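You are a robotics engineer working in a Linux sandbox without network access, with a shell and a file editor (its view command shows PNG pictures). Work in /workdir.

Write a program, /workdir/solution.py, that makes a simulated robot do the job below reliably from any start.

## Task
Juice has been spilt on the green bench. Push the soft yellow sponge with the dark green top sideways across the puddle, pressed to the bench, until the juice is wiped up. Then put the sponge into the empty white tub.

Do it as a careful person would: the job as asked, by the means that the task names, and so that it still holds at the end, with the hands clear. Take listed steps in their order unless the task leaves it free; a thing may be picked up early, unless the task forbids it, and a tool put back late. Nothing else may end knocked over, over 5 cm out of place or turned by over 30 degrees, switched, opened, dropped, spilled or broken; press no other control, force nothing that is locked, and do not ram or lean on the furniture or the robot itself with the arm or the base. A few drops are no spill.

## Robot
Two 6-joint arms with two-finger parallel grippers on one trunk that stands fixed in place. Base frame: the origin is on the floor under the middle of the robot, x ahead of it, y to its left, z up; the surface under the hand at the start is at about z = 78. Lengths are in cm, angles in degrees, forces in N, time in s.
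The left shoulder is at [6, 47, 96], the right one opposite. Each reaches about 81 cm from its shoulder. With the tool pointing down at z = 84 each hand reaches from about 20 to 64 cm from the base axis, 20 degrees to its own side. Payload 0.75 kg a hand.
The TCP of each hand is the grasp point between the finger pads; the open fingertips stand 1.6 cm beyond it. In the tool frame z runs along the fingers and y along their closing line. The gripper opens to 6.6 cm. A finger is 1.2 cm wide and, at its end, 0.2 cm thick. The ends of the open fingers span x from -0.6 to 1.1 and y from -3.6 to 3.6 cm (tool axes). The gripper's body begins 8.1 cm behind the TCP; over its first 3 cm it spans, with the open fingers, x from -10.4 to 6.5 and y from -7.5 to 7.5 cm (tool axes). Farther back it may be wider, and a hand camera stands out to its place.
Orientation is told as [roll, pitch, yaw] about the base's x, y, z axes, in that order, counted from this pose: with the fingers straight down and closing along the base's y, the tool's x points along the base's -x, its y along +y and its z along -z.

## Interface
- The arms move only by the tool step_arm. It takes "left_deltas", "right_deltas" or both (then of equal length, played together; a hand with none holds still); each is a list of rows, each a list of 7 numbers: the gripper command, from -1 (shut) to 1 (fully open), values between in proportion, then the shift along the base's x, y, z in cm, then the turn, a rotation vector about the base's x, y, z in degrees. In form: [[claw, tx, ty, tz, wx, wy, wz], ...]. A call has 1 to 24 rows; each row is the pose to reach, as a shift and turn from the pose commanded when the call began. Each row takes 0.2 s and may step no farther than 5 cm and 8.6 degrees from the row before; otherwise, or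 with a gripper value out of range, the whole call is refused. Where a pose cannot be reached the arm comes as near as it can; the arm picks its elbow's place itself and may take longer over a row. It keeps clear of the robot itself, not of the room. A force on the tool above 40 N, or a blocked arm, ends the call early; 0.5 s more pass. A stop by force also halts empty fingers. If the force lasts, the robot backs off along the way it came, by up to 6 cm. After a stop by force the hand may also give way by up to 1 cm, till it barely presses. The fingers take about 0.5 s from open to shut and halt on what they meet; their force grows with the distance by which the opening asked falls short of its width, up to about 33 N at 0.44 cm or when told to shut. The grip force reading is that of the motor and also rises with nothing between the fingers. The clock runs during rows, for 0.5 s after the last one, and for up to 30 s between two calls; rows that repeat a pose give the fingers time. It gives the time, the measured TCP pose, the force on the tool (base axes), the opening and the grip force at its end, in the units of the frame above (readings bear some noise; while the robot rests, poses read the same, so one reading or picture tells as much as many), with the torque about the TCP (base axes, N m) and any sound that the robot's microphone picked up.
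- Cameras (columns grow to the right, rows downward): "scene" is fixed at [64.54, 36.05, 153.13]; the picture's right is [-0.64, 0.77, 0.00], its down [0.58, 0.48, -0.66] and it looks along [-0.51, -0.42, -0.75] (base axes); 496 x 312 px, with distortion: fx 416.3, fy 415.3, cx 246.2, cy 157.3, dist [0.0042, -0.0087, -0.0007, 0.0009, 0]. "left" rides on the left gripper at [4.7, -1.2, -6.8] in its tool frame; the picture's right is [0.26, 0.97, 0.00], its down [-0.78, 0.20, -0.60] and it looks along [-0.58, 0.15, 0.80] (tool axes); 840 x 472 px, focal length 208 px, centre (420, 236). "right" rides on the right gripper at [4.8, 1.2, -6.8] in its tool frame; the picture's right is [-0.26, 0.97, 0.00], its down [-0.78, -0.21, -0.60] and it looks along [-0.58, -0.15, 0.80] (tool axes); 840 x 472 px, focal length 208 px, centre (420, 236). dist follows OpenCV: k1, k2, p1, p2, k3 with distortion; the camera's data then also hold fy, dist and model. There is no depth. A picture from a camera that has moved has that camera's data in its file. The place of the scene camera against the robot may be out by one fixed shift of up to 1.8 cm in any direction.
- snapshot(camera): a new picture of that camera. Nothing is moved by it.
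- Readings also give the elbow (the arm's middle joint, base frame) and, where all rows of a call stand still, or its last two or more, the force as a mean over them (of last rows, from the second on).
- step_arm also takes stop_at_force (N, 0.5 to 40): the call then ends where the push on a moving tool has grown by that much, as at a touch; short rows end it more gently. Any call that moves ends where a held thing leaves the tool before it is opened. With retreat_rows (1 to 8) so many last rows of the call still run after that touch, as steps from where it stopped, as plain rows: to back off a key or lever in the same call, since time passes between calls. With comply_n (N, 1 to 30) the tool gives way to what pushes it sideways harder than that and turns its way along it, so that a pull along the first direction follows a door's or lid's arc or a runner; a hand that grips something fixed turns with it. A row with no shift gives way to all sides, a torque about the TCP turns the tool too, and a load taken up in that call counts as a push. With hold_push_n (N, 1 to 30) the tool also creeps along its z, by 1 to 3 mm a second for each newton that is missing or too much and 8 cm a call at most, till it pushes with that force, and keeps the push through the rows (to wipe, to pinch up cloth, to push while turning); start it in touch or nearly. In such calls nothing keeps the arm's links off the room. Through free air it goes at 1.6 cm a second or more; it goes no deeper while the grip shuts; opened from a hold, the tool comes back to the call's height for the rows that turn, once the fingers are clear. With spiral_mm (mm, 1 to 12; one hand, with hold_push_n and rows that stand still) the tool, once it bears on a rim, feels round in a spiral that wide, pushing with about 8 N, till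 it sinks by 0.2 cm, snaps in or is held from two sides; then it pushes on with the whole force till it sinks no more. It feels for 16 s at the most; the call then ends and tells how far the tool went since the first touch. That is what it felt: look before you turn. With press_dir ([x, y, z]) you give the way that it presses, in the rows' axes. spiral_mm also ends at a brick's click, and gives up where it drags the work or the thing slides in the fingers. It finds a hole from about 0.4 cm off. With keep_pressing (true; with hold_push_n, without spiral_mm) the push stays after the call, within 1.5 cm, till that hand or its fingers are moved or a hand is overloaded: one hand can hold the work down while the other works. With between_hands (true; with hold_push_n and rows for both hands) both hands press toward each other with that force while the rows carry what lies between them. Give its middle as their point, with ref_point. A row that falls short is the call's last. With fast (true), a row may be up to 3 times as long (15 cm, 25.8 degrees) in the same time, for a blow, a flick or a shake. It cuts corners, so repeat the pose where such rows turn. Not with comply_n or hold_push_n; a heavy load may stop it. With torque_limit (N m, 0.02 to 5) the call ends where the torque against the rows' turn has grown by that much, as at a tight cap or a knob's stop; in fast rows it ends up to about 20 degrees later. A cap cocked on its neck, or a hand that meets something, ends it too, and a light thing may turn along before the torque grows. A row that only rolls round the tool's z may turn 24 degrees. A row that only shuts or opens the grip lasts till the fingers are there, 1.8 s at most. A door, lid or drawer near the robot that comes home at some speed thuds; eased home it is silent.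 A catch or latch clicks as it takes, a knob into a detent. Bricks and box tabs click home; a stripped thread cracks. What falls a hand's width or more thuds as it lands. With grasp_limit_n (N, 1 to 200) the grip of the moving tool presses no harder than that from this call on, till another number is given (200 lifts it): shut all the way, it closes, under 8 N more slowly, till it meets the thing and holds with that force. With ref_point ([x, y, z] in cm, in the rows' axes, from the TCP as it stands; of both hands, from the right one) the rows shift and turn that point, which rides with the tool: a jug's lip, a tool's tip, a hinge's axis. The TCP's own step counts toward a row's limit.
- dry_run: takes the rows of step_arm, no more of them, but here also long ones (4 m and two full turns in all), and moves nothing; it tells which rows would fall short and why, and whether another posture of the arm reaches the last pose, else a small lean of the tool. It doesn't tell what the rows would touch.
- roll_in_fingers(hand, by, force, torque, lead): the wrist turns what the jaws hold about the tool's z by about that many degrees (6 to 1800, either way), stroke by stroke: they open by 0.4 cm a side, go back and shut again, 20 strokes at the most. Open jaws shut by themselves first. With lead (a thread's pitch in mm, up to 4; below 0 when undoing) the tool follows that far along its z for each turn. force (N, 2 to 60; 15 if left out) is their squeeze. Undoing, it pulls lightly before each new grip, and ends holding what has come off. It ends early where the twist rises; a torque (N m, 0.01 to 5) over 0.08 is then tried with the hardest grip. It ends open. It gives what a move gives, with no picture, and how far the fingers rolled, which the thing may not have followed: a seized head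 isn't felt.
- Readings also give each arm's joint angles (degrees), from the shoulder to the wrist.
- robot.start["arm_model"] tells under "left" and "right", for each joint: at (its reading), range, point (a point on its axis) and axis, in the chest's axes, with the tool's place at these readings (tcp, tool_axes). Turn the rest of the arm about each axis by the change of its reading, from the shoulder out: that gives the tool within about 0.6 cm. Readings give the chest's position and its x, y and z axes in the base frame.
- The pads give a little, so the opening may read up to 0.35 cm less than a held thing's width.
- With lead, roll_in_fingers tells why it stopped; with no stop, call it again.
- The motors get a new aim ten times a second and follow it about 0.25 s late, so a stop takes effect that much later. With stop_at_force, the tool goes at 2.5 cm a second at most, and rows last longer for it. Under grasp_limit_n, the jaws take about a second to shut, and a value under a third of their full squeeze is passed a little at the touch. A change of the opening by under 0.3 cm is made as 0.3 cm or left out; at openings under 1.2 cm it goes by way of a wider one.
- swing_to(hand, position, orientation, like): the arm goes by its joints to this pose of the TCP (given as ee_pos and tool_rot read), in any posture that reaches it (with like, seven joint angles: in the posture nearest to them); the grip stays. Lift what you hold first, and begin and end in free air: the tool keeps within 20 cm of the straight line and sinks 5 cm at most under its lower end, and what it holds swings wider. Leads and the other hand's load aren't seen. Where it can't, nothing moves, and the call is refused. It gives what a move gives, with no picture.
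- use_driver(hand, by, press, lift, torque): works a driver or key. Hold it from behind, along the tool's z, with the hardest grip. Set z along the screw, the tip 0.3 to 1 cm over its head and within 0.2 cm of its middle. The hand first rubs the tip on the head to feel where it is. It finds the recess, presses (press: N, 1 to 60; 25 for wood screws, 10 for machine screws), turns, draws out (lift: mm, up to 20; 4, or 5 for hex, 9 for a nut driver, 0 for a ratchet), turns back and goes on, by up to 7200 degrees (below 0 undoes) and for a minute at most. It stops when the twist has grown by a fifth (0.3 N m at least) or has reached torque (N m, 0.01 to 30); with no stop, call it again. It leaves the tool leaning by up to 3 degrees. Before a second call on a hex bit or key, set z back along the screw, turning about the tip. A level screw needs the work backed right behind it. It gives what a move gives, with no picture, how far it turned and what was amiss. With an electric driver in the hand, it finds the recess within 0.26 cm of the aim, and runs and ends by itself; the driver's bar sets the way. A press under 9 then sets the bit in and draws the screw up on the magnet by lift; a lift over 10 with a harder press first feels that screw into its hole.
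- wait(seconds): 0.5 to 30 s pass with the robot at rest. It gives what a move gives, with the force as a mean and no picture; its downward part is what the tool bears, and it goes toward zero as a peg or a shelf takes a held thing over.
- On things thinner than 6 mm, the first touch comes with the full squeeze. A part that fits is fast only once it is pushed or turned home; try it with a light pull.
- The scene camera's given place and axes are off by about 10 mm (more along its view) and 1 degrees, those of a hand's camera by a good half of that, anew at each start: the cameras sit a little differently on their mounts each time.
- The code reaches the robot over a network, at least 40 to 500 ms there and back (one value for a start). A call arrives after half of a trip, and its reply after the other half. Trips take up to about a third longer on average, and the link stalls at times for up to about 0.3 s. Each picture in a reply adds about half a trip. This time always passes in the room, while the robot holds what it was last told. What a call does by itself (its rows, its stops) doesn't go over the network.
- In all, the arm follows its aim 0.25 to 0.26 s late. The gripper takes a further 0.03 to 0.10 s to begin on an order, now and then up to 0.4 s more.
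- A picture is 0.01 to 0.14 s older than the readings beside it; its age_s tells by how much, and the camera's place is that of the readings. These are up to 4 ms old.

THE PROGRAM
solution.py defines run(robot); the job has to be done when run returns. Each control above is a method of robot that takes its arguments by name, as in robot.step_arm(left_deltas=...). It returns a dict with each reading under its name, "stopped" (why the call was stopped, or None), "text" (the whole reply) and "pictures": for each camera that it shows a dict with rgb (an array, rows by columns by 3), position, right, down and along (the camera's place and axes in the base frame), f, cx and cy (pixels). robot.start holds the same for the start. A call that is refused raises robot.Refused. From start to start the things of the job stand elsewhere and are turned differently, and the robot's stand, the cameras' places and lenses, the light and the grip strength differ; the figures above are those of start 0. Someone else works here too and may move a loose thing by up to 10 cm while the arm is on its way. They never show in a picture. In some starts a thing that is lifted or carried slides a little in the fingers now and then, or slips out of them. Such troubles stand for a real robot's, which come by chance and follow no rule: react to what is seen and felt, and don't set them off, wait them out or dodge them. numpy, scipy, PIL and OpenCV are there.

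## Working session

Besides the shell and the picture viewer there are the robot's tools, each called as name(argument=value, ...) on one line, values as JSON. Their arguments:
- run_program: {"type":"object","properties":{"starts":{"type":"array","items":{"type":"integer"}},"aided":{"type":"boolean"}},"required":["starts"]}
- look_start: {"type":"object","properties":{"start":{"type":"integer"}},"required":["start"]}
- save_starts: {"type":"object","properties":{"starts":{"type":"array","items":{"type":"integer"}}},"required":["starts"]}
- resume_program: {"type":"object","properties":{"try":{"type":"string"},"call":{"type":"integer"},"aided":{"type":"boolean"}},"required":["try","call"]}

Start 0 reads:
clock: 0.0
left_ee_pos: [31.35, 16.61, 109.28]
left_tool_rot: [0.6, 0.4, 0.0]
left_force: [-0.7, 0.0, -0.4]
left_wrist_torque: [0.0, -0.01, 0.0]
left_grip_width: 6.6
left_gripper_force: 0.1
left_joint angles: [50.2, 8.2, 0.0, 73.4, 0.0, 99.2, 50.1]
left_elbow: [12.5, 39.2, 124.8]
right_ee_pos: [36.85, -19.77, 102.1]
right_tool_rot: [-0.5, 0.5, 0.1]
right_force: [0.2, 0.2, 0.3]
right_wrist_torque: [-0.02, 0.04, -0.05]
right_grip_width: 6.6
right_gripper_force: 0.0
right_joint angles: [41.5, 10.8, 0.0, 83.5, 0.0, 86.4, 41.3]
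right_elbow: [14.61, -39.39, 124.4]
chest position: [0.0, 0.01, 96.01]
chest axes: [[1.0, 0.0, 0.0], [0.0, 1.0, 0.0], [0.0, 0.0, 1.0]]
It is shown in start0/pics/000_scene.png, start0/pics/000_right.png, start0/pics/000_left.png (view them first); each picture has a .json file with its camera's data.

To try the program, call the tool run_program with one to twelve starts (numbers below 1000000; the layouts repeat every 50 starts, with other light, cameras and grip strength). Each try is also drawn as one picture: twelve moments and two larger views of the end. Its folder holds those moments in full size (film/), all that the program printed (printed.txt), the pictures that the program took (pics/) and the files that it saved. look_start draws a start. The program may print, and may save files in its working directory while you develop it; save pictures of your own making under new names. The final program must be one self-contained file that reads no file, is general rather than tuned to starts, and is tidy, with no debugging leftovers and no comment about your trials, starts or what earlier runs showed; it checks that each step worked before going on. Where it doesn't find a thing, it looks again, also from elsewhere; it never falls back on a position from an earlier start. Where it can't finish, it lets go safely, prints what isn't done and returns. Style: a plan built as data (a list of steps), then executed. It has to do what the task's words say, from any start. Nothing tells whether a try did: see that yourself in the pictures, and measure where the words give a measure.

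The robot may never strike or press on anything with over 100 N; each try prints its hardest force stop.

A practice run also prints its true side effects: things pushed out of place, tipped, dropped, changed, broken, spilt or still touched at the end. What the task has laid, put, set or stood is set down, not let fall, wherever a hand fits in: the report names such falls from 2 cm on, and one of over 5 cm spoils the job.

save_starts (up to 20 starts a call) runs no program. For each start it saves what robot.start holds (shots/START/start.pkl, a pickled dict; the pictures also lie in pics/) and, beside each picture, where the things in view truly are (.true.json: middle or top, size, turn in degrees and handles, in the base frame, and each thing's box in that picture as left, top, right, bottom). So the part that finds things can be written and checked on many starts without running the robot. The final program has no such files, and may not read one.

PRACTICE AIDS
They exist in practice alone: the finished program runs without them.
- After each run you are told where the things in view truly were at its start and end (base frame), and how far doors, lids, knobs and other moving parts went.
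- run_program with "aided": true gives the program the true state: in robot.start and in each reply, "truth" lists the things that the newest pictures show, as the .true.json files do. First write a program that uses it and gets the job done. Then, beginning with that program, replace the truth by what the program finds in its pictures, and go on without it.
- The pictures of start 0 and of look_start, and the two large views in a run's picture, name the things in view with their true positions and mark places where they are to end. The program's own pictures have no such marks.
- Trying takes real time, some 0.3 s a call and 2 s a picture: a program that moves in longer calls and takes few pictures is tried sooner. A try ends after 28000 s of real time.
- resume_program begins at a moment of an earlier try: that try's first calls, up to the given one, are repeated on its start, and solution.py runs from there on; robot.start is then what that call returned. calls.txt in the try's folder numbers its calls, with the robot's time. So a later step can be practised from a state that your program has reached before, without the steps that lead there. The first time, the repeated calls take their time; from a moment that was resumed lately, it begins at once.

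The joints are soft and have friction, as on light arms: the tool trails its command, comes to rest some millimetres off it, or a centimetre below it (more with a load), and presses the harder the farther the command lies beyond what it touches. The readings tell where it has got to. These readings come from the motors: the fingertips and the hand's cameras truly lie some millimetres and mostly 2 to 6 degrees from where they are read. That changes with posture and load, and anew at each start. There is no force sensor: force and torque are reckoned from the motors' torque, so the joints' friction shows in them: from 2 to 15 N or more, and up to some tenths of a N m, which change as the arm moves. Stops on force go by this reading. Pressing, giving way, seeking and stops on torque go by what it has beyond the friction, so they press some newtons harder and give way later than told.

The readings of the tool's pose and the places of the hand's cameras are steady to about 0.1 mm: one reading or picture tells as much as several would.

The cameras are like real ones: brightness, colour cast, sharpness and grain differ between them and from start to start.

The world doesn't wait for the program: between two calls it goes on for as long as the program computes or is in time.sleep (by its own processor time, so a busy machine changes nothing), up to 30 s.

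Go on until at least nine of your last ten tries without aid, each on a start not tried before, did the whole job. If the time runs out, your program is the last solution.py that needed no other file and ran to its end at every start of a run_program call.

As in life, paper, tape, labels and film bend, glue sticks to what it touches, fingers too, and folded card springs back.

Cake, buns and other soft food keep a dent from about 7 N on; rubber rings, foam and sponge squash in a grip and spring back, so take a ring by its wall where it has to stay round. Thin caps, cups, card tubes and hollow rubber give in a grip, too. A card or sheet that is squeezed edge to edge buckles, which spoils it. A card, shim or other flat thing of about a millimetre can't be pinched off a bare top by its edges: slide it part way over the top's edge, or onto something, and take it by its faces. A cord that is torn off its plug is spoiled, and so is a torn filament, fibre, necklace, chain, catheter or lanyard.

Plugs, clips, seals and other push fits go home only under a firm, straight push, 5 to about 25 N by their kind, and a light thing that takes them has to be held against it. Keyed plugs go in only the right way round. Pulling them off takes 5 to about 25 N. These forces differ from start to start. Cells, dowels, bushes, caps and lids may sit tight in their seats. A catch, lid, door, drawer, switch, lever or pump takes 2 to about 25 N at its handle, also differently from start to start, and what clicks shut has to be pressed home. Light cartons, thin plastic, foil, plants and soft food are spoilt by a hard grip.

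```bash
cd /workdir; ls -laR . | head -50; cat start0/pics/*.json; nproc; python3 -V; pip list 2>/dev/null
```

```text
.:
total 16
drwxr-xr-x  4 agent agent 4096 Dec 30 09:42 .
drwxr-xr-x 22 root  root  4096 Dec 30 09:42 ..
drwxr-xr-x  2 agent agent 4096 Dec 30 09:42 pics
drwxr-xr-x  3 agent agent 4096 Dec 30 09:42 start0

./pics:
total 8
drwxr-xr-x 2 agent agent 4096 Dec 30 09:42 .
drwxr-xr-x 4 agent agent 4096 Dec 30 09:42 ..

./start0:
total 12
drwxr-xr-x 3 agent agent 4096 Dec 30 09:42 .
drwxr-xr-x 4 agent agent 4096 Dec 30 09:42 ..
drwxr-xr-x 2 agent agent 4096 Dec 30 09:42 pics

./start0/pics:
total 1248
drwxr-xr-x 2 agent agent   4096 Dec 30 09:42 .
drwxr-xr-x 3 agent agent   4096 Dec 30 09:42 ..
-rw-r--r-- 1 agent agent    195 Jan  1  1970 000_left.json
-rw-r--r-- 1 agent agent 552363 Jan  1  1970 000_left.png
-rw-r--r-- 1 agent agent    198 Jan  1  1970 000_right.json
-rw-r--r-- 1 agent agent 483012 Jan  1  1970 000_right.png
-rw-r--r-- 1 agent agent    275 Jan  1  1970 000_scene.json
-rw-r--r-- 1 agent agent 219636 Jan  1  1970 000_scene.png
{"position": [26.66, 15.26, 116.12], "right": [-0.2558, 0.9667, 0.012], "down": [0.7798, 0.1989, 0.5936], "along": [0.5714, 0.1613, -0.8047], "f": 208.3, "cx": 420.0, "cy": 236.0, "age_s": 0.037}{"position": [32.11, -18.48, 108.95], "right": [0.2531, 0.9674, -0.0097], "down": [0.7812, -0.1984, 0.5919], "along": [0.5707, -0.1573, -0.806], "f": 208.3, "cx": 420.0, "cy": 236.0, "age_s": 0.041}{"position": [64.54, 36.05, 153.13], "right": [-0.6411, 0.7675, 0.0], "down": [0.5775, 0.4824, -0.6587], "along": [-0.5055, -0.4223, -0.7524], "f": 416.3, "cx": 246.2, "cy": 157.3, "fy": 415.3, "dist": [0.0042, -0.0087, -0.0007, 0.0009, 0], "model": "radial", "age_s": 0.118}2
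Python 3.13.15
```

View /workdir/start0/pics/000_scene.png

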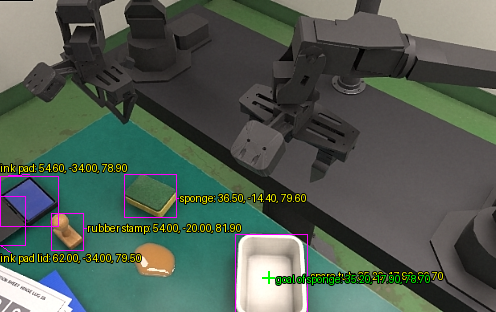

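View /workdir/start0/pics/000_right.png

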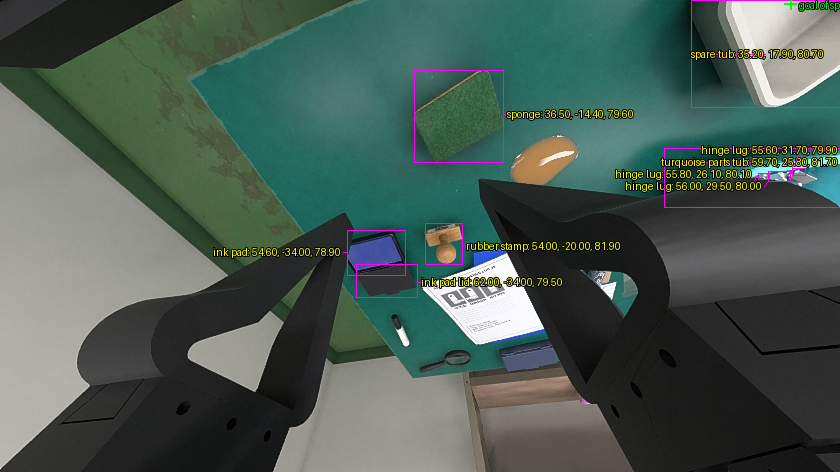

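View /workdir/start0/pics/000_left.png

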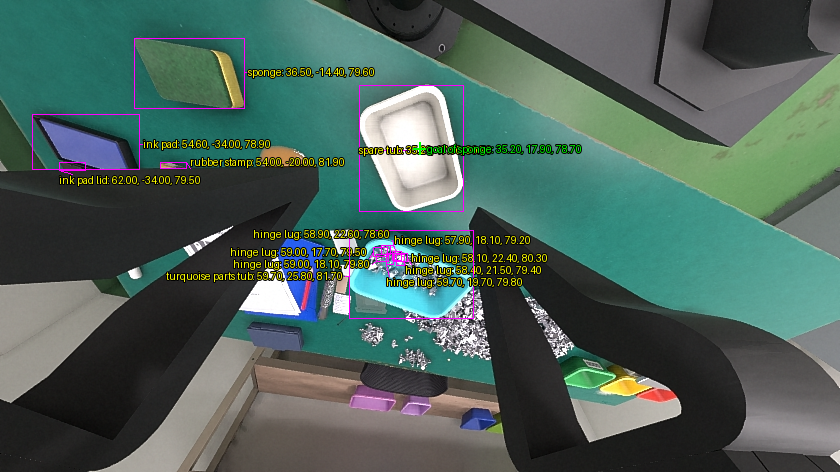

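save_starts(starts=[0,1,2,3,4,5,6,7,8,9,10,11,12,13,14,15,16,17,18,19])

```text
shots/0: start.pkl, pics/000_scene.true.json, pics/000_right.true.json, pics/000_left.true.json
shots/1: start.pkl, pics/000_scene.true.json, pics/000_right.true.json, pics/000_left.true.json
shots/2: start.pkl, pics/000_scene.true.json, pics/000_right.true.json, pics/000_left.true.json
shots/3: start.pkl, pics/000_scene.true.json, pics/000_right.true.json, pics/000_left.true.json
shots/4: start.pkl, pics/000_scene.true.json, pics/000_right.true.json, pics/000_left.true.json
shots/5: start.pkl, pics/000_scene.true.json, pics/000_right.true.json, pics/000_left.true.json
shots/6: start.pkl, pics/000_scene.true.json, pics/000_right.true.json, pics/000_left.true.json
shots/7: start.pkl, pics/000_scene.true.json, pics/000_right.true.json, pics/000_left.true.json
shots/8: start.pkl, pics/000_scene.true.json, pics/000_right.true.json, pics/000_left.true.json
shots/9: start.pkl, pics/000_scene.true.json, pics/000_right.true.json, pics/000_left.true.json
shots/10: start.pkl, pics/000_scene.true.json, pics/000_right.true.json, pics/000_left.true.json
shots/11: start.pkl, pics/000_scene.true.json, pics/000_right.true.json, pics/000_left.true.json
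shots/12: start.pkl, pics/000_scene.true.json, pics/000_right.true.json, pics/000_left.true.json
shots/13: start.pkl, pics/000_scene.true.json, pics/000_right.true.json, pics/000_left.true.json
shots/14: start.pkl, pics/000_scene.true.json, pics/000_right.true.json, pics/000_left.true.json
shots/15: start.pkl, pics/000_scene.true.json, pics/000_right.true.json, pics/000_left.true.json
shots/16: start.pkl, pics/000_scene.true.json, pics/000_right.true.json, pics/000_left.true.json
shots/17: start.pkl, pics/000_scene.true.json, pics/000_right.true.json, pics/000_left.true.json
shots/18: start.pkl, pics/000_scene.true.json, pics/000_right.true.json, pics/000_left.true.json
shots/19: start.pkl, pics/000_scene.true.json, pics/000_right.true.json, pics/000_left.true.json
```

```bash
cd /workdir; ls -R shots/0; python3 -c "
import pickle,pprint,json
d=pickle.load(open('shots/0/start.pkl','rb'))
for k,v in d.items():
    if k=='pictures':
        for c,p in v.items():
            print(c,{kk:(vv if kk!='rgb' else vv.shape) for kk,vv in p.items()})
    else: print(k,':',v)
print(open('shots/0/pics/000_scene.true.json').read())
"
```

```text
shots/0:
pics
start.pkl

shots/0/pics:
000_left.json
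000_left.png
000_left.true.json
000_right.json
000_right.png
000_right.true.json
000_scene.json
000_scene.png
000_scene.true.json
stopped : None
text : clock: 0.0
left_ee_pos: [31.35, 16.61, 109.28]
left_tool_rot: [0.6, 0.4, 0.0]
left_force: [-0.7, 0.0, -0.4]
left_wrist_torque: [0.0, -0.01, 0.0]
left_grip_width: 6.6
left_gripper_force: 0.1
left_joint angles: [50.2, 8.2, 0.0, 73.4, 0.0, 99.2, 50.1]
left_elbow: [12.5, 39.2, 124.8]
right_ee_pos: [36.85, -19.77, 102.1]
right_tool_rot: [-0.5, 0.5, 0.1]
right_force: [0.2, 0.2, 0.3]
right_wrist_torque: [-0.02, 0.04, -0.05]
right_grip_width: 6.6
right_gripper_force: 0.0
right_joint angles: [41.5, 10.8, 0.0, 83.5, 0.0, 86.4, 41.3]
right_elbow: [14.61, -39.39, 124.4]
chest position: [0.0, 0.01, 96.01]
chest axes: [[1.0, 0.0, 0.0], [0.0, 1.0, 0.0], [0.0, 0.0, 1.0]]
clock : 0.0
left_ee_pos : [31.35, 16.61, 109.28]
left_tool_rot : [0.6, 0.4, 0.0]
left_force : [-0.7, 0.0, -0.4]
left_wrist_torque : [0.0, -0.01, 0.0]
left_grip_width : 6.6
left_gripper_force : 0.1
left_joint angles : [50.2, 8.2, 0.0, 73.4, 0.0, 99.2, 50.1]
left_elbow : [12.5, 39.2, 124.8]
right_ee_pos : [36.85, -19.77, 102.1]
right_tool_rot : [-0.5, 0.5, 0.1]
right_force : [0.2, 0.2, 0.3]
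right_wrist_torque : [-0.02, 0.04, -0.05]
right_grip_width : 6.6
right_gripper_force : 0.0
right_joint angles : [41.5, 10.8, 0.0, 83.5, 0.0, 86.4, 41.3]
right_elbow : [14.61, -39.39, 124.4]
chest position : [0.0, 0.01, 96.01]
chest axes : [[1.0, 0.0, 0.0], [0.0, 1.0, 0.0], [0.0, 0.0, 1.0]]
scene {'position': array([ 64.54,  36.05, 153.13]), 'right': array([-0.6411,  0.7675,  0.    ]), 'down': array([ 0.5775,  0.4824, -0.6587]), 'along': array([-0.5055, -0.4223, -0.7524]), 'f': 416.3, 'cx': 246.2, 'cy': 157.3, 'fy': 415.3, 'dist': array([ 0.0042, -0.0087, -0.0007,  0.0009,  0.    ]), 'model': 'radial', 'age_s': 0.118, 'rgb': (312, 496, 3)}
right {'position': array([ 32.11, -18.48, 108.95]), 'right': array([ 0.2531,  0.9674, -0.0097]), 'down': array([ 0.7812, -0.1984,  0.5919]), 'along': array([ 0.5707, -0.1573, -0.806 ]), 'f': 208.3, 'cx': 420.0, 'cy': 236.0, 'age_s': 0.041, 'rgb': (472, 840, 3)}
left {'position': array([ 26.66,  15.26, 116.12]), 'right': array([-0.2558,  0.9667,  0.012 ]), 'down': array([0.7798, 0.1989, 0.5936]), 'along': array([ 0.5714,  0.1613, -0.8047]), 'f': 208.3, 'cx': 420.0, 'cy': 236.0, 'age_s': 0.037, 'rgb': (472, 840, 3)}
arm_model : {'left': {'at': [50.21, 8.17, 0.0, 73.36, -0.01, 99.24, 50.12], 'range': [[-175.0, 175.0], [-104.0, 70.0], [0.0, 0.0], [2.0, 178.0], [-175.0, 175.0], [-105.0, 126.0], [-175.0, 175.0]], 'point': [[6.0, 47.0, -4.81], [6.0, 47.0, 0.0], [6.0, 47.0, 0.0], [12.5, 39.2, 28.85], [25.16, 24.0, 31.79], [31.49, 16.4, 33.27], [31.4, 16.5, 22.79]], 'axis': [[0.0, 0.0, -1.0], [0.7684, 0.64, 0.0], [0.0, 0.0, 0.0], [0.7684, 0.64, 0.0], [-0.633, 0.76, -0.1473], [0.7684, 0.64, 0.0002], [0.0084, -0.0104, 0.9999]], 'slides': [False, False, False, False, False, False, False], 'tcp': [31.33, 16.6, 13.29], 'tool_axes': [[-1.0, 0.0006, 0.0076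], [0.0007, 0.9999, 0.0104], [-0.0076, 0.0104, -0.9999]]}, 'right': {'at': [41.45, 10.78, 0.0, 83.55, 0.0, 86.39, 41.27], 'range': [[-175.0, 175.0], [-104.0, 70.0], [0.0, 0.0], [2.0, 178.0], [-175.0, 175.0], [-105.0, 126.0], [-175.0, 175.0]], 'point': [[6.0, -47.0, -4.8], [6.0, -47.0, 0.0], [6.0, -47.0, 0.0], [14.59, -39.41, 28.36], [29.54, -26.21, 26.85], [37.01, -19.61, 26.09], [36.91, -19.69, 15.62]], 'axis': [[0.0, 0.0, 1.0], [-0.662, 0.7495, 0.0], [0.0, 0.0, 0.0], [-0.662, 0.7495, 0.0], [0.7473, 0.6601, -0.0755], [-0.662, 0.7495, 0.0001], [-0.0095, -0.0083, -0.9999]], 'slides': [False, False, False, False, False, False, False], 'tcp': [36.83, -19.77, 6.12], 'tool_axes': [[-1.0, -0.0024, 0.0087], [-0.0024, 1.0, -0.0082], [-0.0087, -0.0083, -0.9999]]}}
{"time_s": 0.0, "things": [{"name": "sponge", "centre": [36.5, -14.4, 79.6], "corners": [[32.6, -10.7, 78.3], [34.6, -19.4, 78.3], [40.4, -18.1, 78.3], [38.5, -9.4, 79.7]], "top_z": 81.2, "box": [124, 174, 176, 217]}, {"name": "spare tub", "centre": [35.2, 17.9, 80.7], "size": [16.4, 12.4, 5.5], "yaw": 39.0, "tilt": 0, "foot_top_z": [78.0, 83.5], "box": [235, 234, 307, 314]}, {"name": "rubber stamp", "centre": [54.0, -20.0, 81.9], "size": [6.2, 3.2, 7.8], "yaw": -90.0, "tilt": 0, "foot_top_z": [78.0, 85.8], "handles": [[54.0, -20.0, 84.1]], "box": [51, 213, 83, 250]}, {"name": "ink pad", "centre": [54.6, -34.0, 78.9], "size": [11.0, 7.6, 1.8], "yaw": 90.0, "tilt": 0, "foot_top_z": [78.0, 79.8], "box": [0, 176, 58, 226]}, {"name": "ink pad lid", "centre": [62.0, -34.0, 79.5], "handles": [[66.1, -34.0, 79.5]], "moves": "turns", "axis": [0.0, 1.0, 0.0], "pivot": [58.2, -34.0, 79.6], "now": 180.0, "shut_open": [0.0, 180.0], "box": [-4, 196, 25, 245]}, {"name": "hinge lug", "centre": [55.8, 26.1, 80.1], "size": [2.8, 2.1, 1.6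], "yaw": -62.0, "tilt": 125, "foot_top_z": [78.3, 81.9]}, {"name": "hinge lug", "centre": [58.1, 22.4, 80.3], "size": [2.8, 2.1, 1.6], "yaw": -43.0, "tilt": 56, "foot_top_z": [78.7, 81.8]}, {"name": "hinge lug", "centre": [57.9, 18.1, 79.2], "size": [2.8, 2.1, 1.6], "yaw": -18.0, "tilt": 0, "foot_top_z": [78.4, 80.0]}, {"name": "hinge lug", "centre": [56.0, 29.5, 80.0], "size": [2.8, 2.1, 1.6], "yaw": 118.0, "tilt": 36, "foot_top_z": [78.3, 81.6]}, {"name": "hinge lug", "centre": [58.4, 21.5, 79.4], "size": [2.8, 2.1, 1.6], "yaw": 1.0, "tilt": 90, "foot_top_z": [78.4, 80.5]}, {"name": "hinge lug", "centre": [59.0, 17.7, 79.5], "size": [2.8, 2.1, 1.6], "yaw": 93.0, "tilt": 21, "foot_top_z": [78.2, 80.9]}, {"name": "hinge lug", "centre": [59.0, 18.1, 79.8], "size": [2.8, 2.1, 1.6], "yaw": 178.0, "tilt": 134, "foot_top_z": [78.1, 81.5]}, {"name": "turquoise parts tub", "centre": [59.7, 25.8, 81.7], "size": [24.3, 16.8, 7.5], "yaw": 82.0, "tilt": 0, "foot_top_z": [78.0, 85.5]}, {"name": "hinge lug", "centre": [59.7, 19.7, 79.8], "size": [2.8, 2.1, 1.6], "yaw": 20.0, "tilt": 90, "foot_top_z": [78.4, 81.2]}, {"name": "hinge lug", "centre": [58.9, 22.6, 78.6], "size": [2.8, 2.1, 1.6], "yaw": 169.0, "tilt": 143, "foot_top_z": [76.9, 80.2]}, {"name": "hinge lug", "centre": [55.6, 31.7, 79.9], "size": [2.8, 2.1, 1.6], "yaw": -76.0, "tilt": 46, "foot_top_z": [78.4, 81.5]}]}
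```

```bash
cd /workdir; mkdir -p dev; python3 -c "
import cv2,numpy as np
ims=[cv2.imread(f'shots/{i}/pics/000_scene.png') for i in range(20)]
for i,im in enumerate(ims): cv2.putText(im,str(i),(5,20),0,0.7,(0,255,255),2)
for k in range(2):
    s=ims[k*10:k*10+10]; s+= [np.zeros_like(ims[0])]*2
    cv2.imwrite(f'dev/m{k}.png',np.vstack([np.hstack(s[r*3:r*3+3]) for r in range(4)]))
"
```

```text
(no output)
```

View /workdir/dev/m0.png

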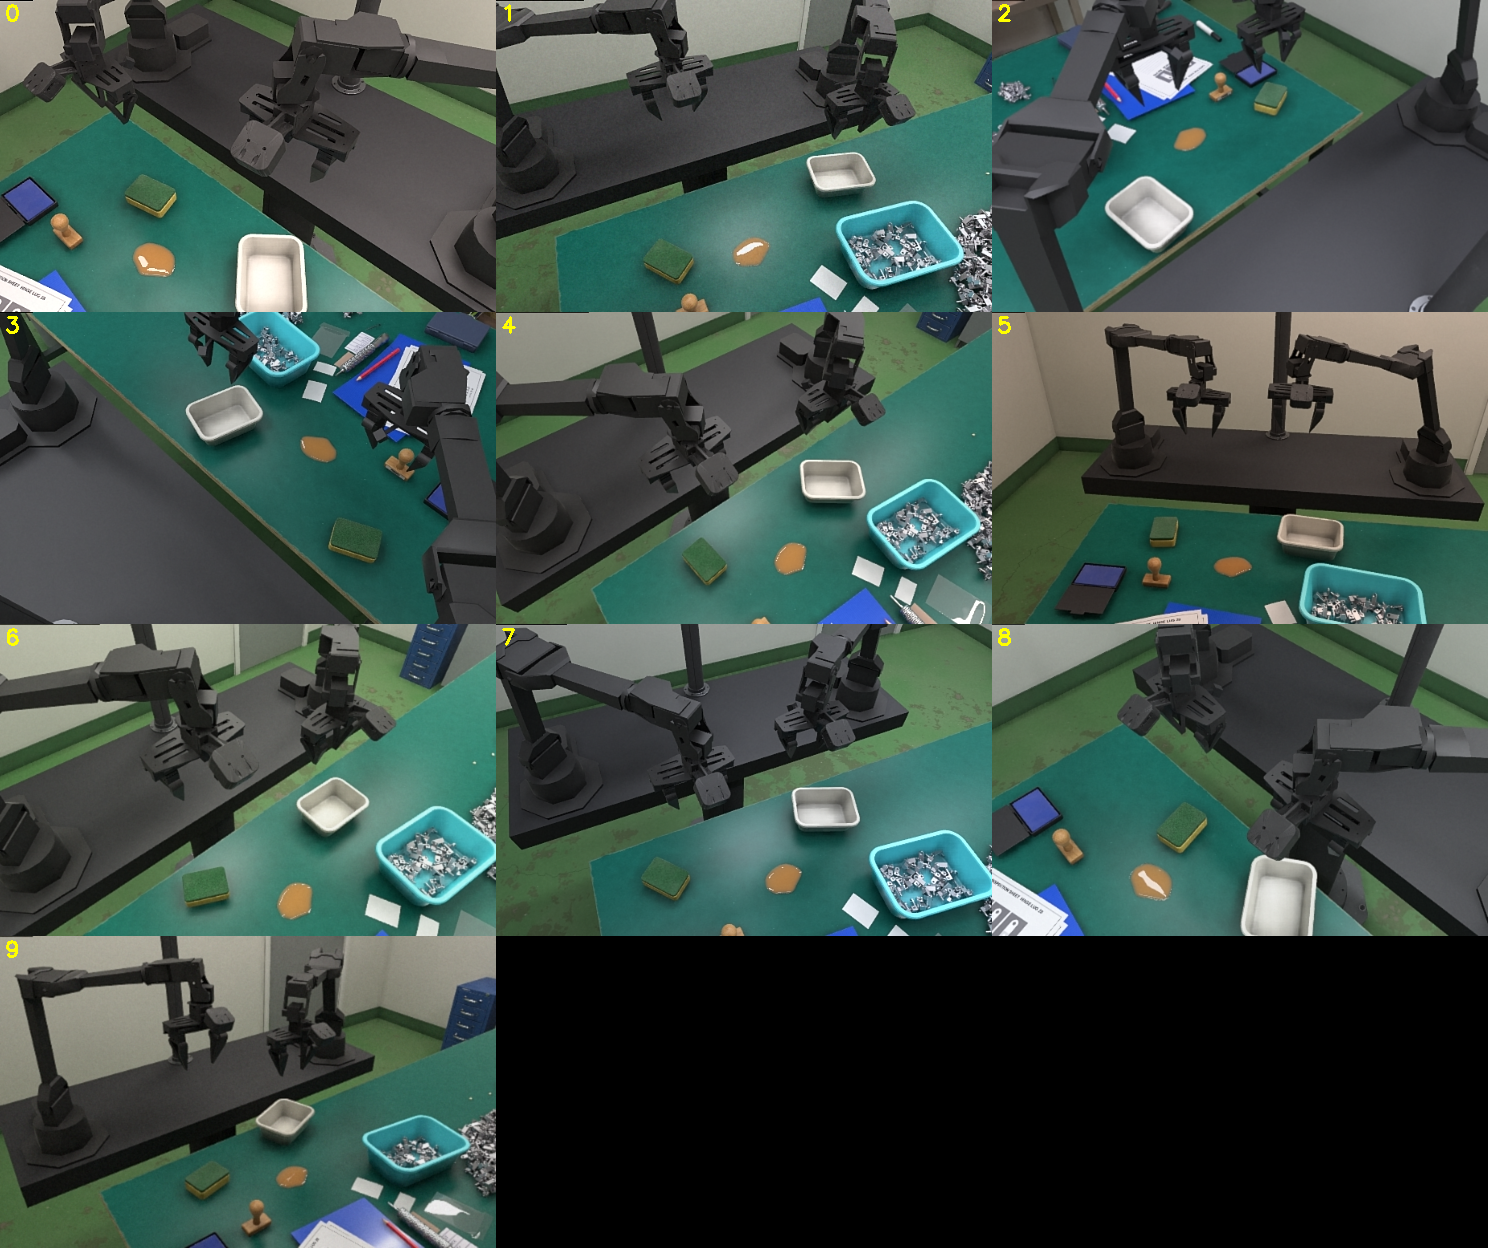

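View /workdir/dev/m1.png

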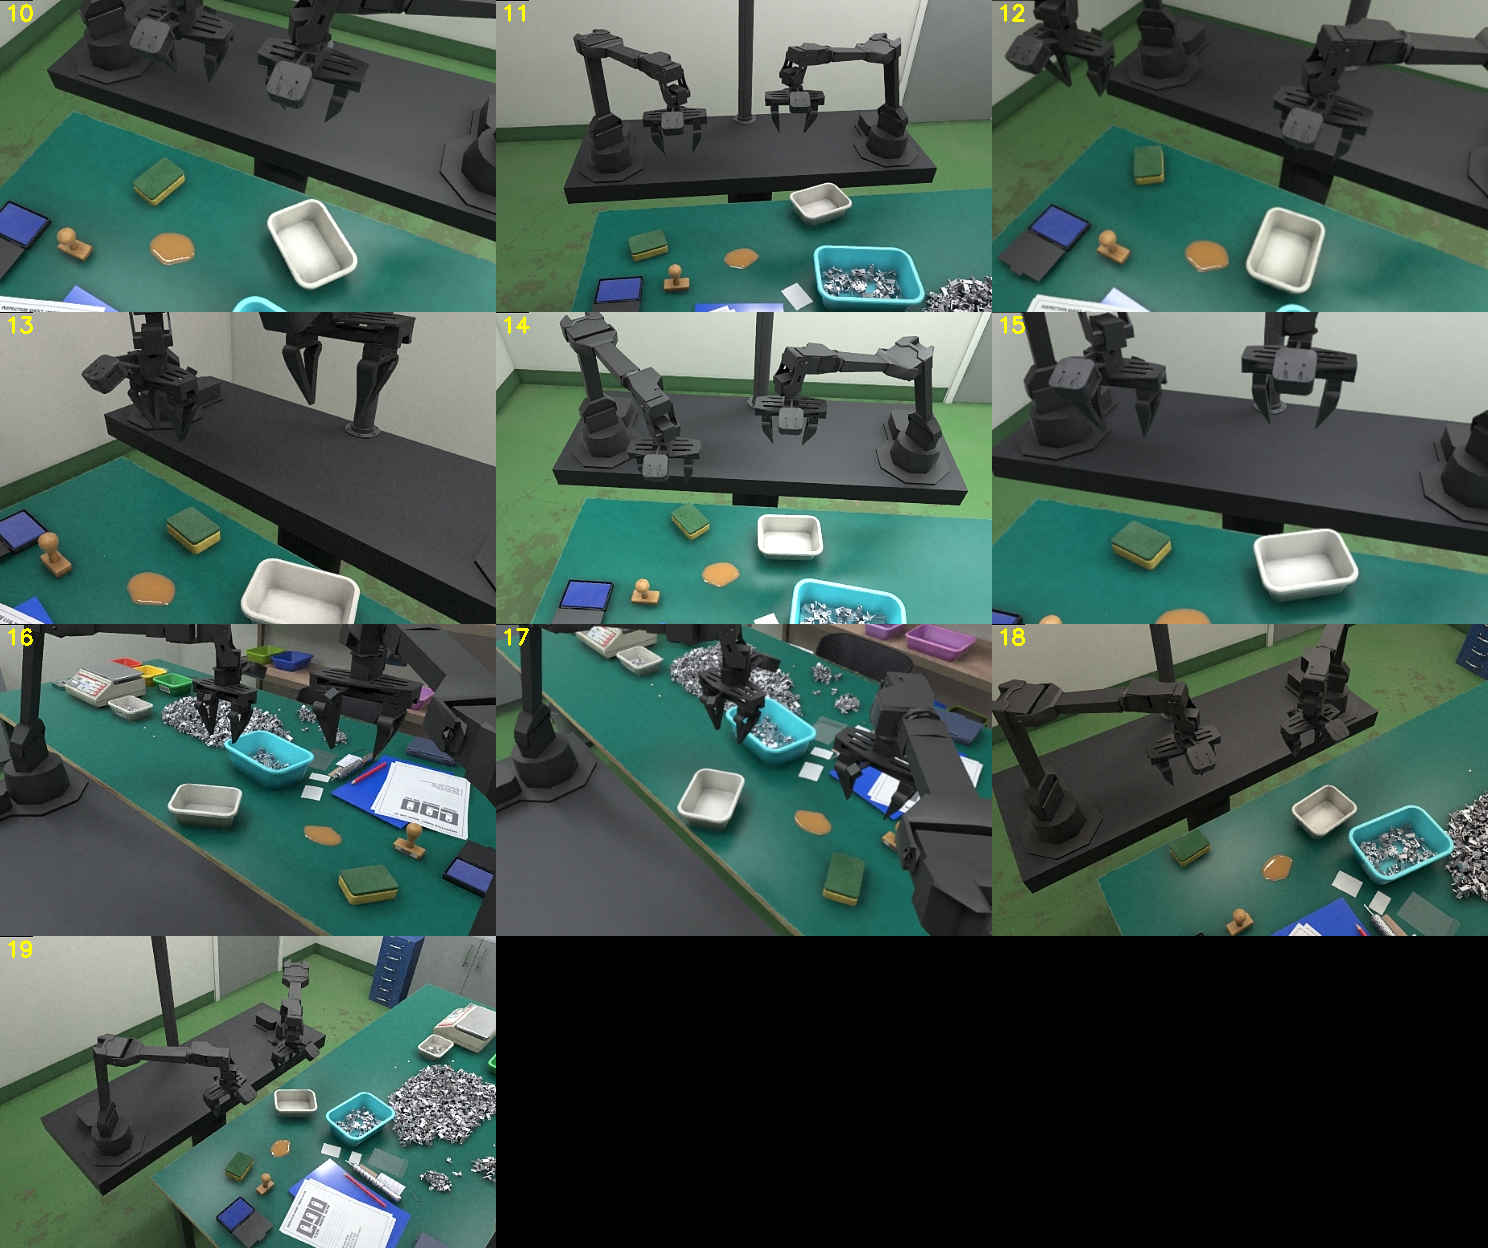

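```bash
cd /workdir; python3 -c "
import pickle,json,numpy as np
names=set()
for i in range(20):
    T={}
    for c in ['scene','left','right']:
        for t in json.load(open(f'shots/{i}/pics/000_{c}.true.json'))['things']:
            T[t['name']]=t; names.add(t['name'])
    d=pickle.load(open(f'shots/{i}/start.pkl','rb'))
    s=T['sponge']; c=np.array(s['corners'])
    e1=c[1]-c[0]; e2=c[2]-c[1]
    print(i,'sp',s['centre'],s['top_z'],'len %.1f %.1f'%(np.hypot(*e1[:2]),np.hypot(*e2[:2])),'yaw %.0f'%np.degrees(np.arctan2(e1[1],e1[0])),'tub',T['spare tub']['centre'],T['spare tub']['size'],T['spare tub']['yaw'],'stamp',T['rubber stamp']['centre'],'R',d['right_ee_pos'],'L',d['left_ee_pos'],d['chest position'], d['arm_model']['right']['point'][1])
print(names)
"
```

```text
0 sp [36.5, -14.4, 79.6] 81.2 len 8.9 5.9 yaw -77 tub [35.2, 17.9, 80.7] [16.4, 12.4, 5.5] 39.0 stamp [54.0, -20.0, 81.9] R [36.85, -19.77, 102.1] L [31.35, 16.61, 109.28] [0.0, 0.01, 96.01] [6.0, -47.0, 0.0]Traceback (most recent call last):
  File "<string>", line 12, in <module>
    print(i,'sp',s['centre'],s['top_z'],'len %.1f %.1f'%(np.hypot(*e1[:2]),np.hypot(*e2[:2])),'yaw %.0f'%np.degrees(np.arctan2(e1[1],e1[0])),'tub',T['spare tub']['centre'],T['spare tub']['size'],T['spare tub']['yaw'],'stamp',T['rubber stamp']['centre'],'R',d['right_ee_pos'],'L',d['left_ee_pos'],d['chest position'], d['arm_model']['right']['point'][1])
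                                                                                                                                                                                                                                 ~^^^^^^^^^^^^^^^^
KeyError: 'rubber stamp'
```

```bash
cd /workdir; python3 -c "
import cv2,numpy as np
ims=[cv2.resize(cv2.imread(f'shots/{i}/pics/000_right.png'),None,fx=0.6,fy=0.6,interpolation=cv2.INTER_AREA) for i in range(12)]
for i,im in enumerate(ims): cv2.putText(im,str(i),(5,20),0,0.7,(0,255,255),2)
cv2.imwrite(f'dev/m0.png',np.vstack([np.hstack(ims[r*3:r*3+3]) for r in range(4)]))
"
```

```text
(no output)
```

View /workdir/dev/m0.png

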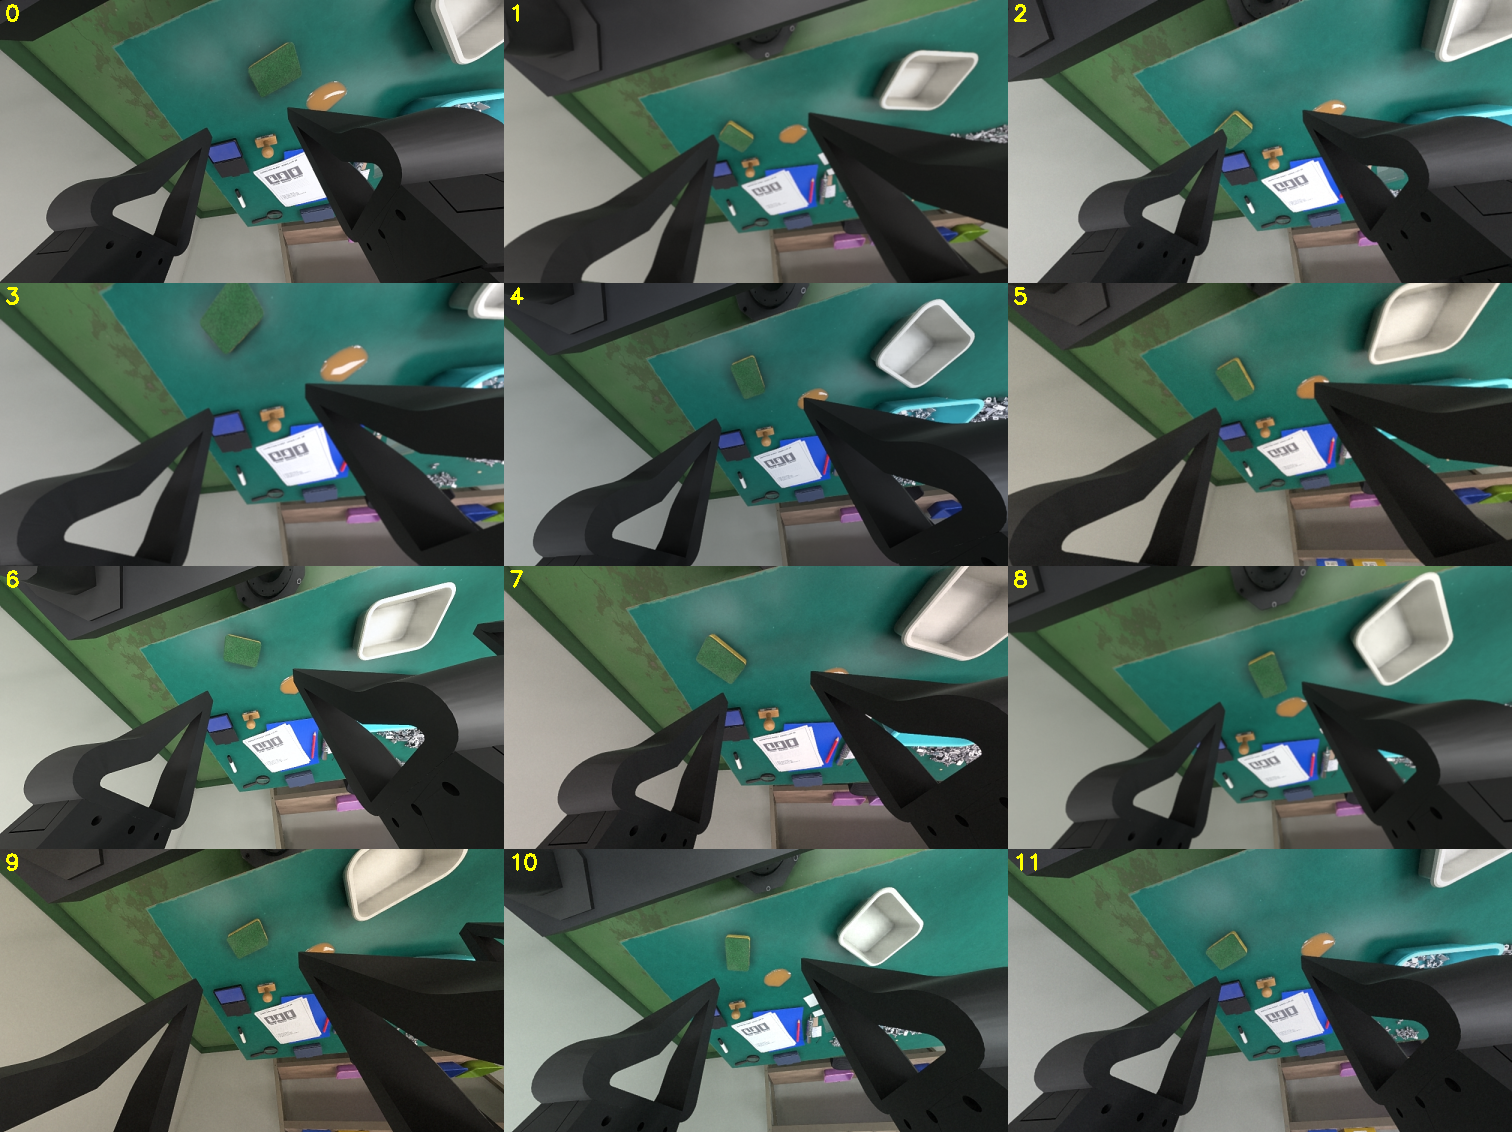

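```bash
cd /workdir; cat > dev/lst.py <<'E'
import pickle,json,numpy as np,sys,glob
from scipy.spatial.transform import Rotation as Ro
names=set()
for i in sorted(int(p.split('/')[1]) for p in glob.glob('shots/*')):
    T={}
    for c in ['scene','left','right']:
        for t in json.load(open(f'shots/{i}/pics/000_{c}.true.json'))['things']:
            T[t['name']]=t; names.add(t['name'])
    d=pickle.load(open(f'shots/{i}/start.pkl','rb'))
    s=T['sponge']; c=np.array(s['corners'])
    e1=c[1]-c[0]; e2=c[2]-c[1]
    R=Ro.from_euler('xyz',d['right_tool_rot'],degrees=True).as_matrix()@np.diag([-1,1,-1])
    p=d['pictures']['right']
    print(i,'sp',s['centre'],s['top_z'],'len %.1f %.1f'%(np.hypot(*e1[:2]),np.hypot(*e2[:2])),'yaw %.0f'%np.degrees(np.arctan2(e1[1],e1[0])),'tub',T['spare tub']['centre'],T['spare tub']['yaw'],'stamp',T.get('rubber stamp',{}).get('centre'),'R',np.round(d['right_ee_pos']),'L',np.round(d['left_ee_pos']),d['chest position'][2], 'cam',np.round(R.T@(p['position']-d['right_ee_pos']),1),np.round(R.T@p['along'],2),p['f'])
print(names)
E
python3 dev/lst.py
```

```text
0 sp [36.5, -14.4, 79.6] 81.2 len 8.9 5.9 yaw -77 tub [35.2, 17.9, 80.7] 39.0 stamp [54.0, -20.0, 81.9] R [ 37. -20. 102.] L [ 31.  17. 109.] 96.01 cam [ 4.8  1.2 -6.8] [-0.58 -0.15  0.8 ] 208.3
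1 sp [41.4, -21.3, 79.6] 81.2 len 6.0 8.9 yaw -51 tub [36.4, 27.6, 80.7] -106.0 stamp None R [ 27. -11. 108.] L [ 40.  23. 102.] 96.0 cam [ 4.7  1.2 -6.8] [-0.58 -0.15  0.8 ] 208.3
2 sp [42.6, -23.5, 79.6] 81.2 len 8.9 6.0 yaw -65 tub [30.5, 23.6, 80.7] -172.0 stamp [54.0, -15.0, 81.9] R [ 33. -12. 102.] L [ 32.  16. 110.] 96.01 cam [ 4.8  1.2 -6.8] [-0.58 -0.16  0.8 ] 208.3
3 sp [32.5, -23.6, 79.6] 81.2 len 8.9 6.0 yaw -65 tub [35.2, 18.0, 80.7] 163.0 stamp [54.0, -20.0, 81.9] R [ 39. -21. 102.] L [ 32.  14. 102.] 96.0 cam [ 4.7  1.3 -6.8] [-0.58 -0.15  0.8 ] 208.3
4 sp [34.2, -20.3, 79.6] 81.2 len 5.9 9.0 yaw -84 tub [37.4, 18.7, 80.7] -129.0 stamp [54.0, -20.0, 81.9] R [ 31. -17. 108.] L [ 32.  15. 102.] 95.99 cam [ 4.7  1.3 -6.8] [-0.58 -0.15  0.8 ] 208.3
5 sp [36.5, -28.1, 79.6] 81.2 len 6.0 9.0 yaw -81 tub [36.2, 11.2, 80.7] -96.0 stamp [54.0, -25.0, 81.9] R [ 30. -18. 108.] L [ 28.   6. 109.] 96.01 cam [ 4.8  1.2 -6.8] [-0.58 -0.15  0.8 ] 208.3
6 sp [31.4, -21.3, 79.6] 81.2 len 6.0 9.0 yaw -28 tub [35.5, 15.6, 80.7] -93.0 stamp None R [ 31. -18. 110.] L [ 34.  11. 102.] 96.0 cam [ 4.7  1.2 -6.8] [-0.58 -0.15  0.8 ] 208.3
7 sp [40.7, -28.6, 79.6] 81.2 len 6.0 9.0 yaw -50 tub [39.4, 14.6, 80.7] 68.0 stamp [59.0, -20.0, 81.9] R [ 38. -18. 102.] L [ 34.   9. 102.] 96.01 cam [ 4.7  1.3 -6.8] [-0.58 -0.15  0.8 ] 208.3
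8 sp [38.9, -12.7, 79.6] 81.2 len 6.0 9.0 yaw -79 tub [36.9, 13.3, 80.7] -144.0 stamp [59.0, -25.0, 81.9] R [ 33. -13. 102.] L [ 33.  14. 102.] 95.97 cam [ 4.7  1.2 -6.8] [-0.58 -0.15  0.8 ] 208.3
9 sp [36.1, -21.9, 79.6] 81.2 len 8.9 5.9 yaw -77 tub [29.4, 8.1, 80.7] 111.0 stamp [54.0, -20.0, 81.9] R [ 30. -19. 109.] L [ 35.   6. 102.] 96.02 cam [ 4.8  1.3 -6.8] [-0.58 -0.15  0.8 ] 208.3
10 sp [33.9, -17.8, 79.6] 81.2 len 9.0 6.0 yaw -17 tub [35.9, 17.0, 80.7] 47.0 stamp [54.0, -25.0, 81.9] R [ 27. -11. 108.] L [ 27.  10. 108.] 96.0 cam [ 4.8  1.3 -6.8] [-0.58 -0.15  0.8 ] 208.3
11 sp [40.3, -33.1, 79.6] 81.2 len 9.0 6.1 yaw -73 tub [30.0, 17.5, 80.7] -72.0 stamp [54.0, -25.0, 81.9] R [ 35. -23. 107.] L [ 28.   8. 108.] 96.0 cam [ 4.8  1.2 -6.8] [-0.58 -0.15  0.8 ] 208.3
12 sp [36.8, -31.7, 79.6] 81.2 len 6.0 8.9 yaw -54 tub [44.6, 6.6, 80.7] 4.0 stamp [59.0, -25.0, 81.9] R [ 43. -37. 106.] L [ 35.   6. 102.] 96.01 cam [ 4.8  1.3 -6.8] [-0.58 -0.15  0.8 ] 208.3
13 sp [32.0, -7.5, 79.6] 81.2 len 6.0 8.9 yaw -5 tub [34.3, 19.5, 80.7] -69.0 stamp [54.0, -20.0, 81.9] R [ 34. -10. 102.] L [ 30.  19. 114.] 96.0 cam [ 4.7  1.3 -6.8] [-0.58 -0.15  0.8 ] 208.3
14 sp [30.9, -17.7, 79.6] 81.2 len 5.9 8.9 yaw -46 tub [36.2, 9.1, 80.7] 92.0 stamp [54.0, -25.0, 81.9] R [ 37. -20. 102.] L [ 28.   6. 109.] 96.0 cam [ 4.7  1.3 -6.8] [-0.58 -0.15  0.8 ] 208.3
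15 sp [32.2, -15.9, 79.6] 81.2 len 6.0 9.0 yaw -18 tub [31.7, 14.6, 80.7] -67.0 stamp [54.0, -20.0, 81.9] R [ 32. -16. 106.] L [ 27.  10. 108.] 95.99 cam [ 4.7  1.2 -6.8] [-0.58 -0.15  0.8 ] 208.3
16 sp [37.2, -24.1, 79.6] 81.2 len 9.0 6.0 yaw -35 tub [32.1, 16.6, 80.7] -55.0 stamp None R [ 29. -20. 112.] L [ 33.  12. 102.] 96.0 cam [ 4.7  1.2 -6.8] [-0.58 -0.15  0.8 ] 208.3
17 sp [37.7, -18.2, 79.6] 81.2 len 6.0 9.0 yaw -62 tub [31.2, 15.5, 80.7] -147.0 stamp [54.0, -20.0, 81.9] R [ 37. -19. 102.] L [ 34.  11. 102.] 96.02 cam [ 4.5  1.3 -6.4] [-0.58 -0.15  0.8 ] 208.3
18 sp [28.8, -19.9, 79.6] 81.2 len 8.9 5.9 yaw -84 tub [40.2, 17.1, 80.7] 95.0 stamp None R [ 30. -19. 110.] L [ 32.  15. 102.] 96.0 cam [ 4.8  1.3 -6.8] [-0.58 -0.15  0.8 ] 208.3
19 sp [42.0, -20.5, 79.6] 81.2 len 8.9 6.0 yaw -74 tub [36.3, 16.0, 80.7] -134.0 stamp [54.0, -20.0, 81.9] R [ 36. -21. 105.] L [ 34.  11. 102.] 96.01 cam [ 4.7  1.3 -6.8] [-0.58 -0.15  0.8 ] 208.3
{'white paper scrap', 'sponge', 'ink pad', 'turquoise parts tub', 'hinge lug', 'rubber stamp', 'spare tub', 'ink pad lid'}
```

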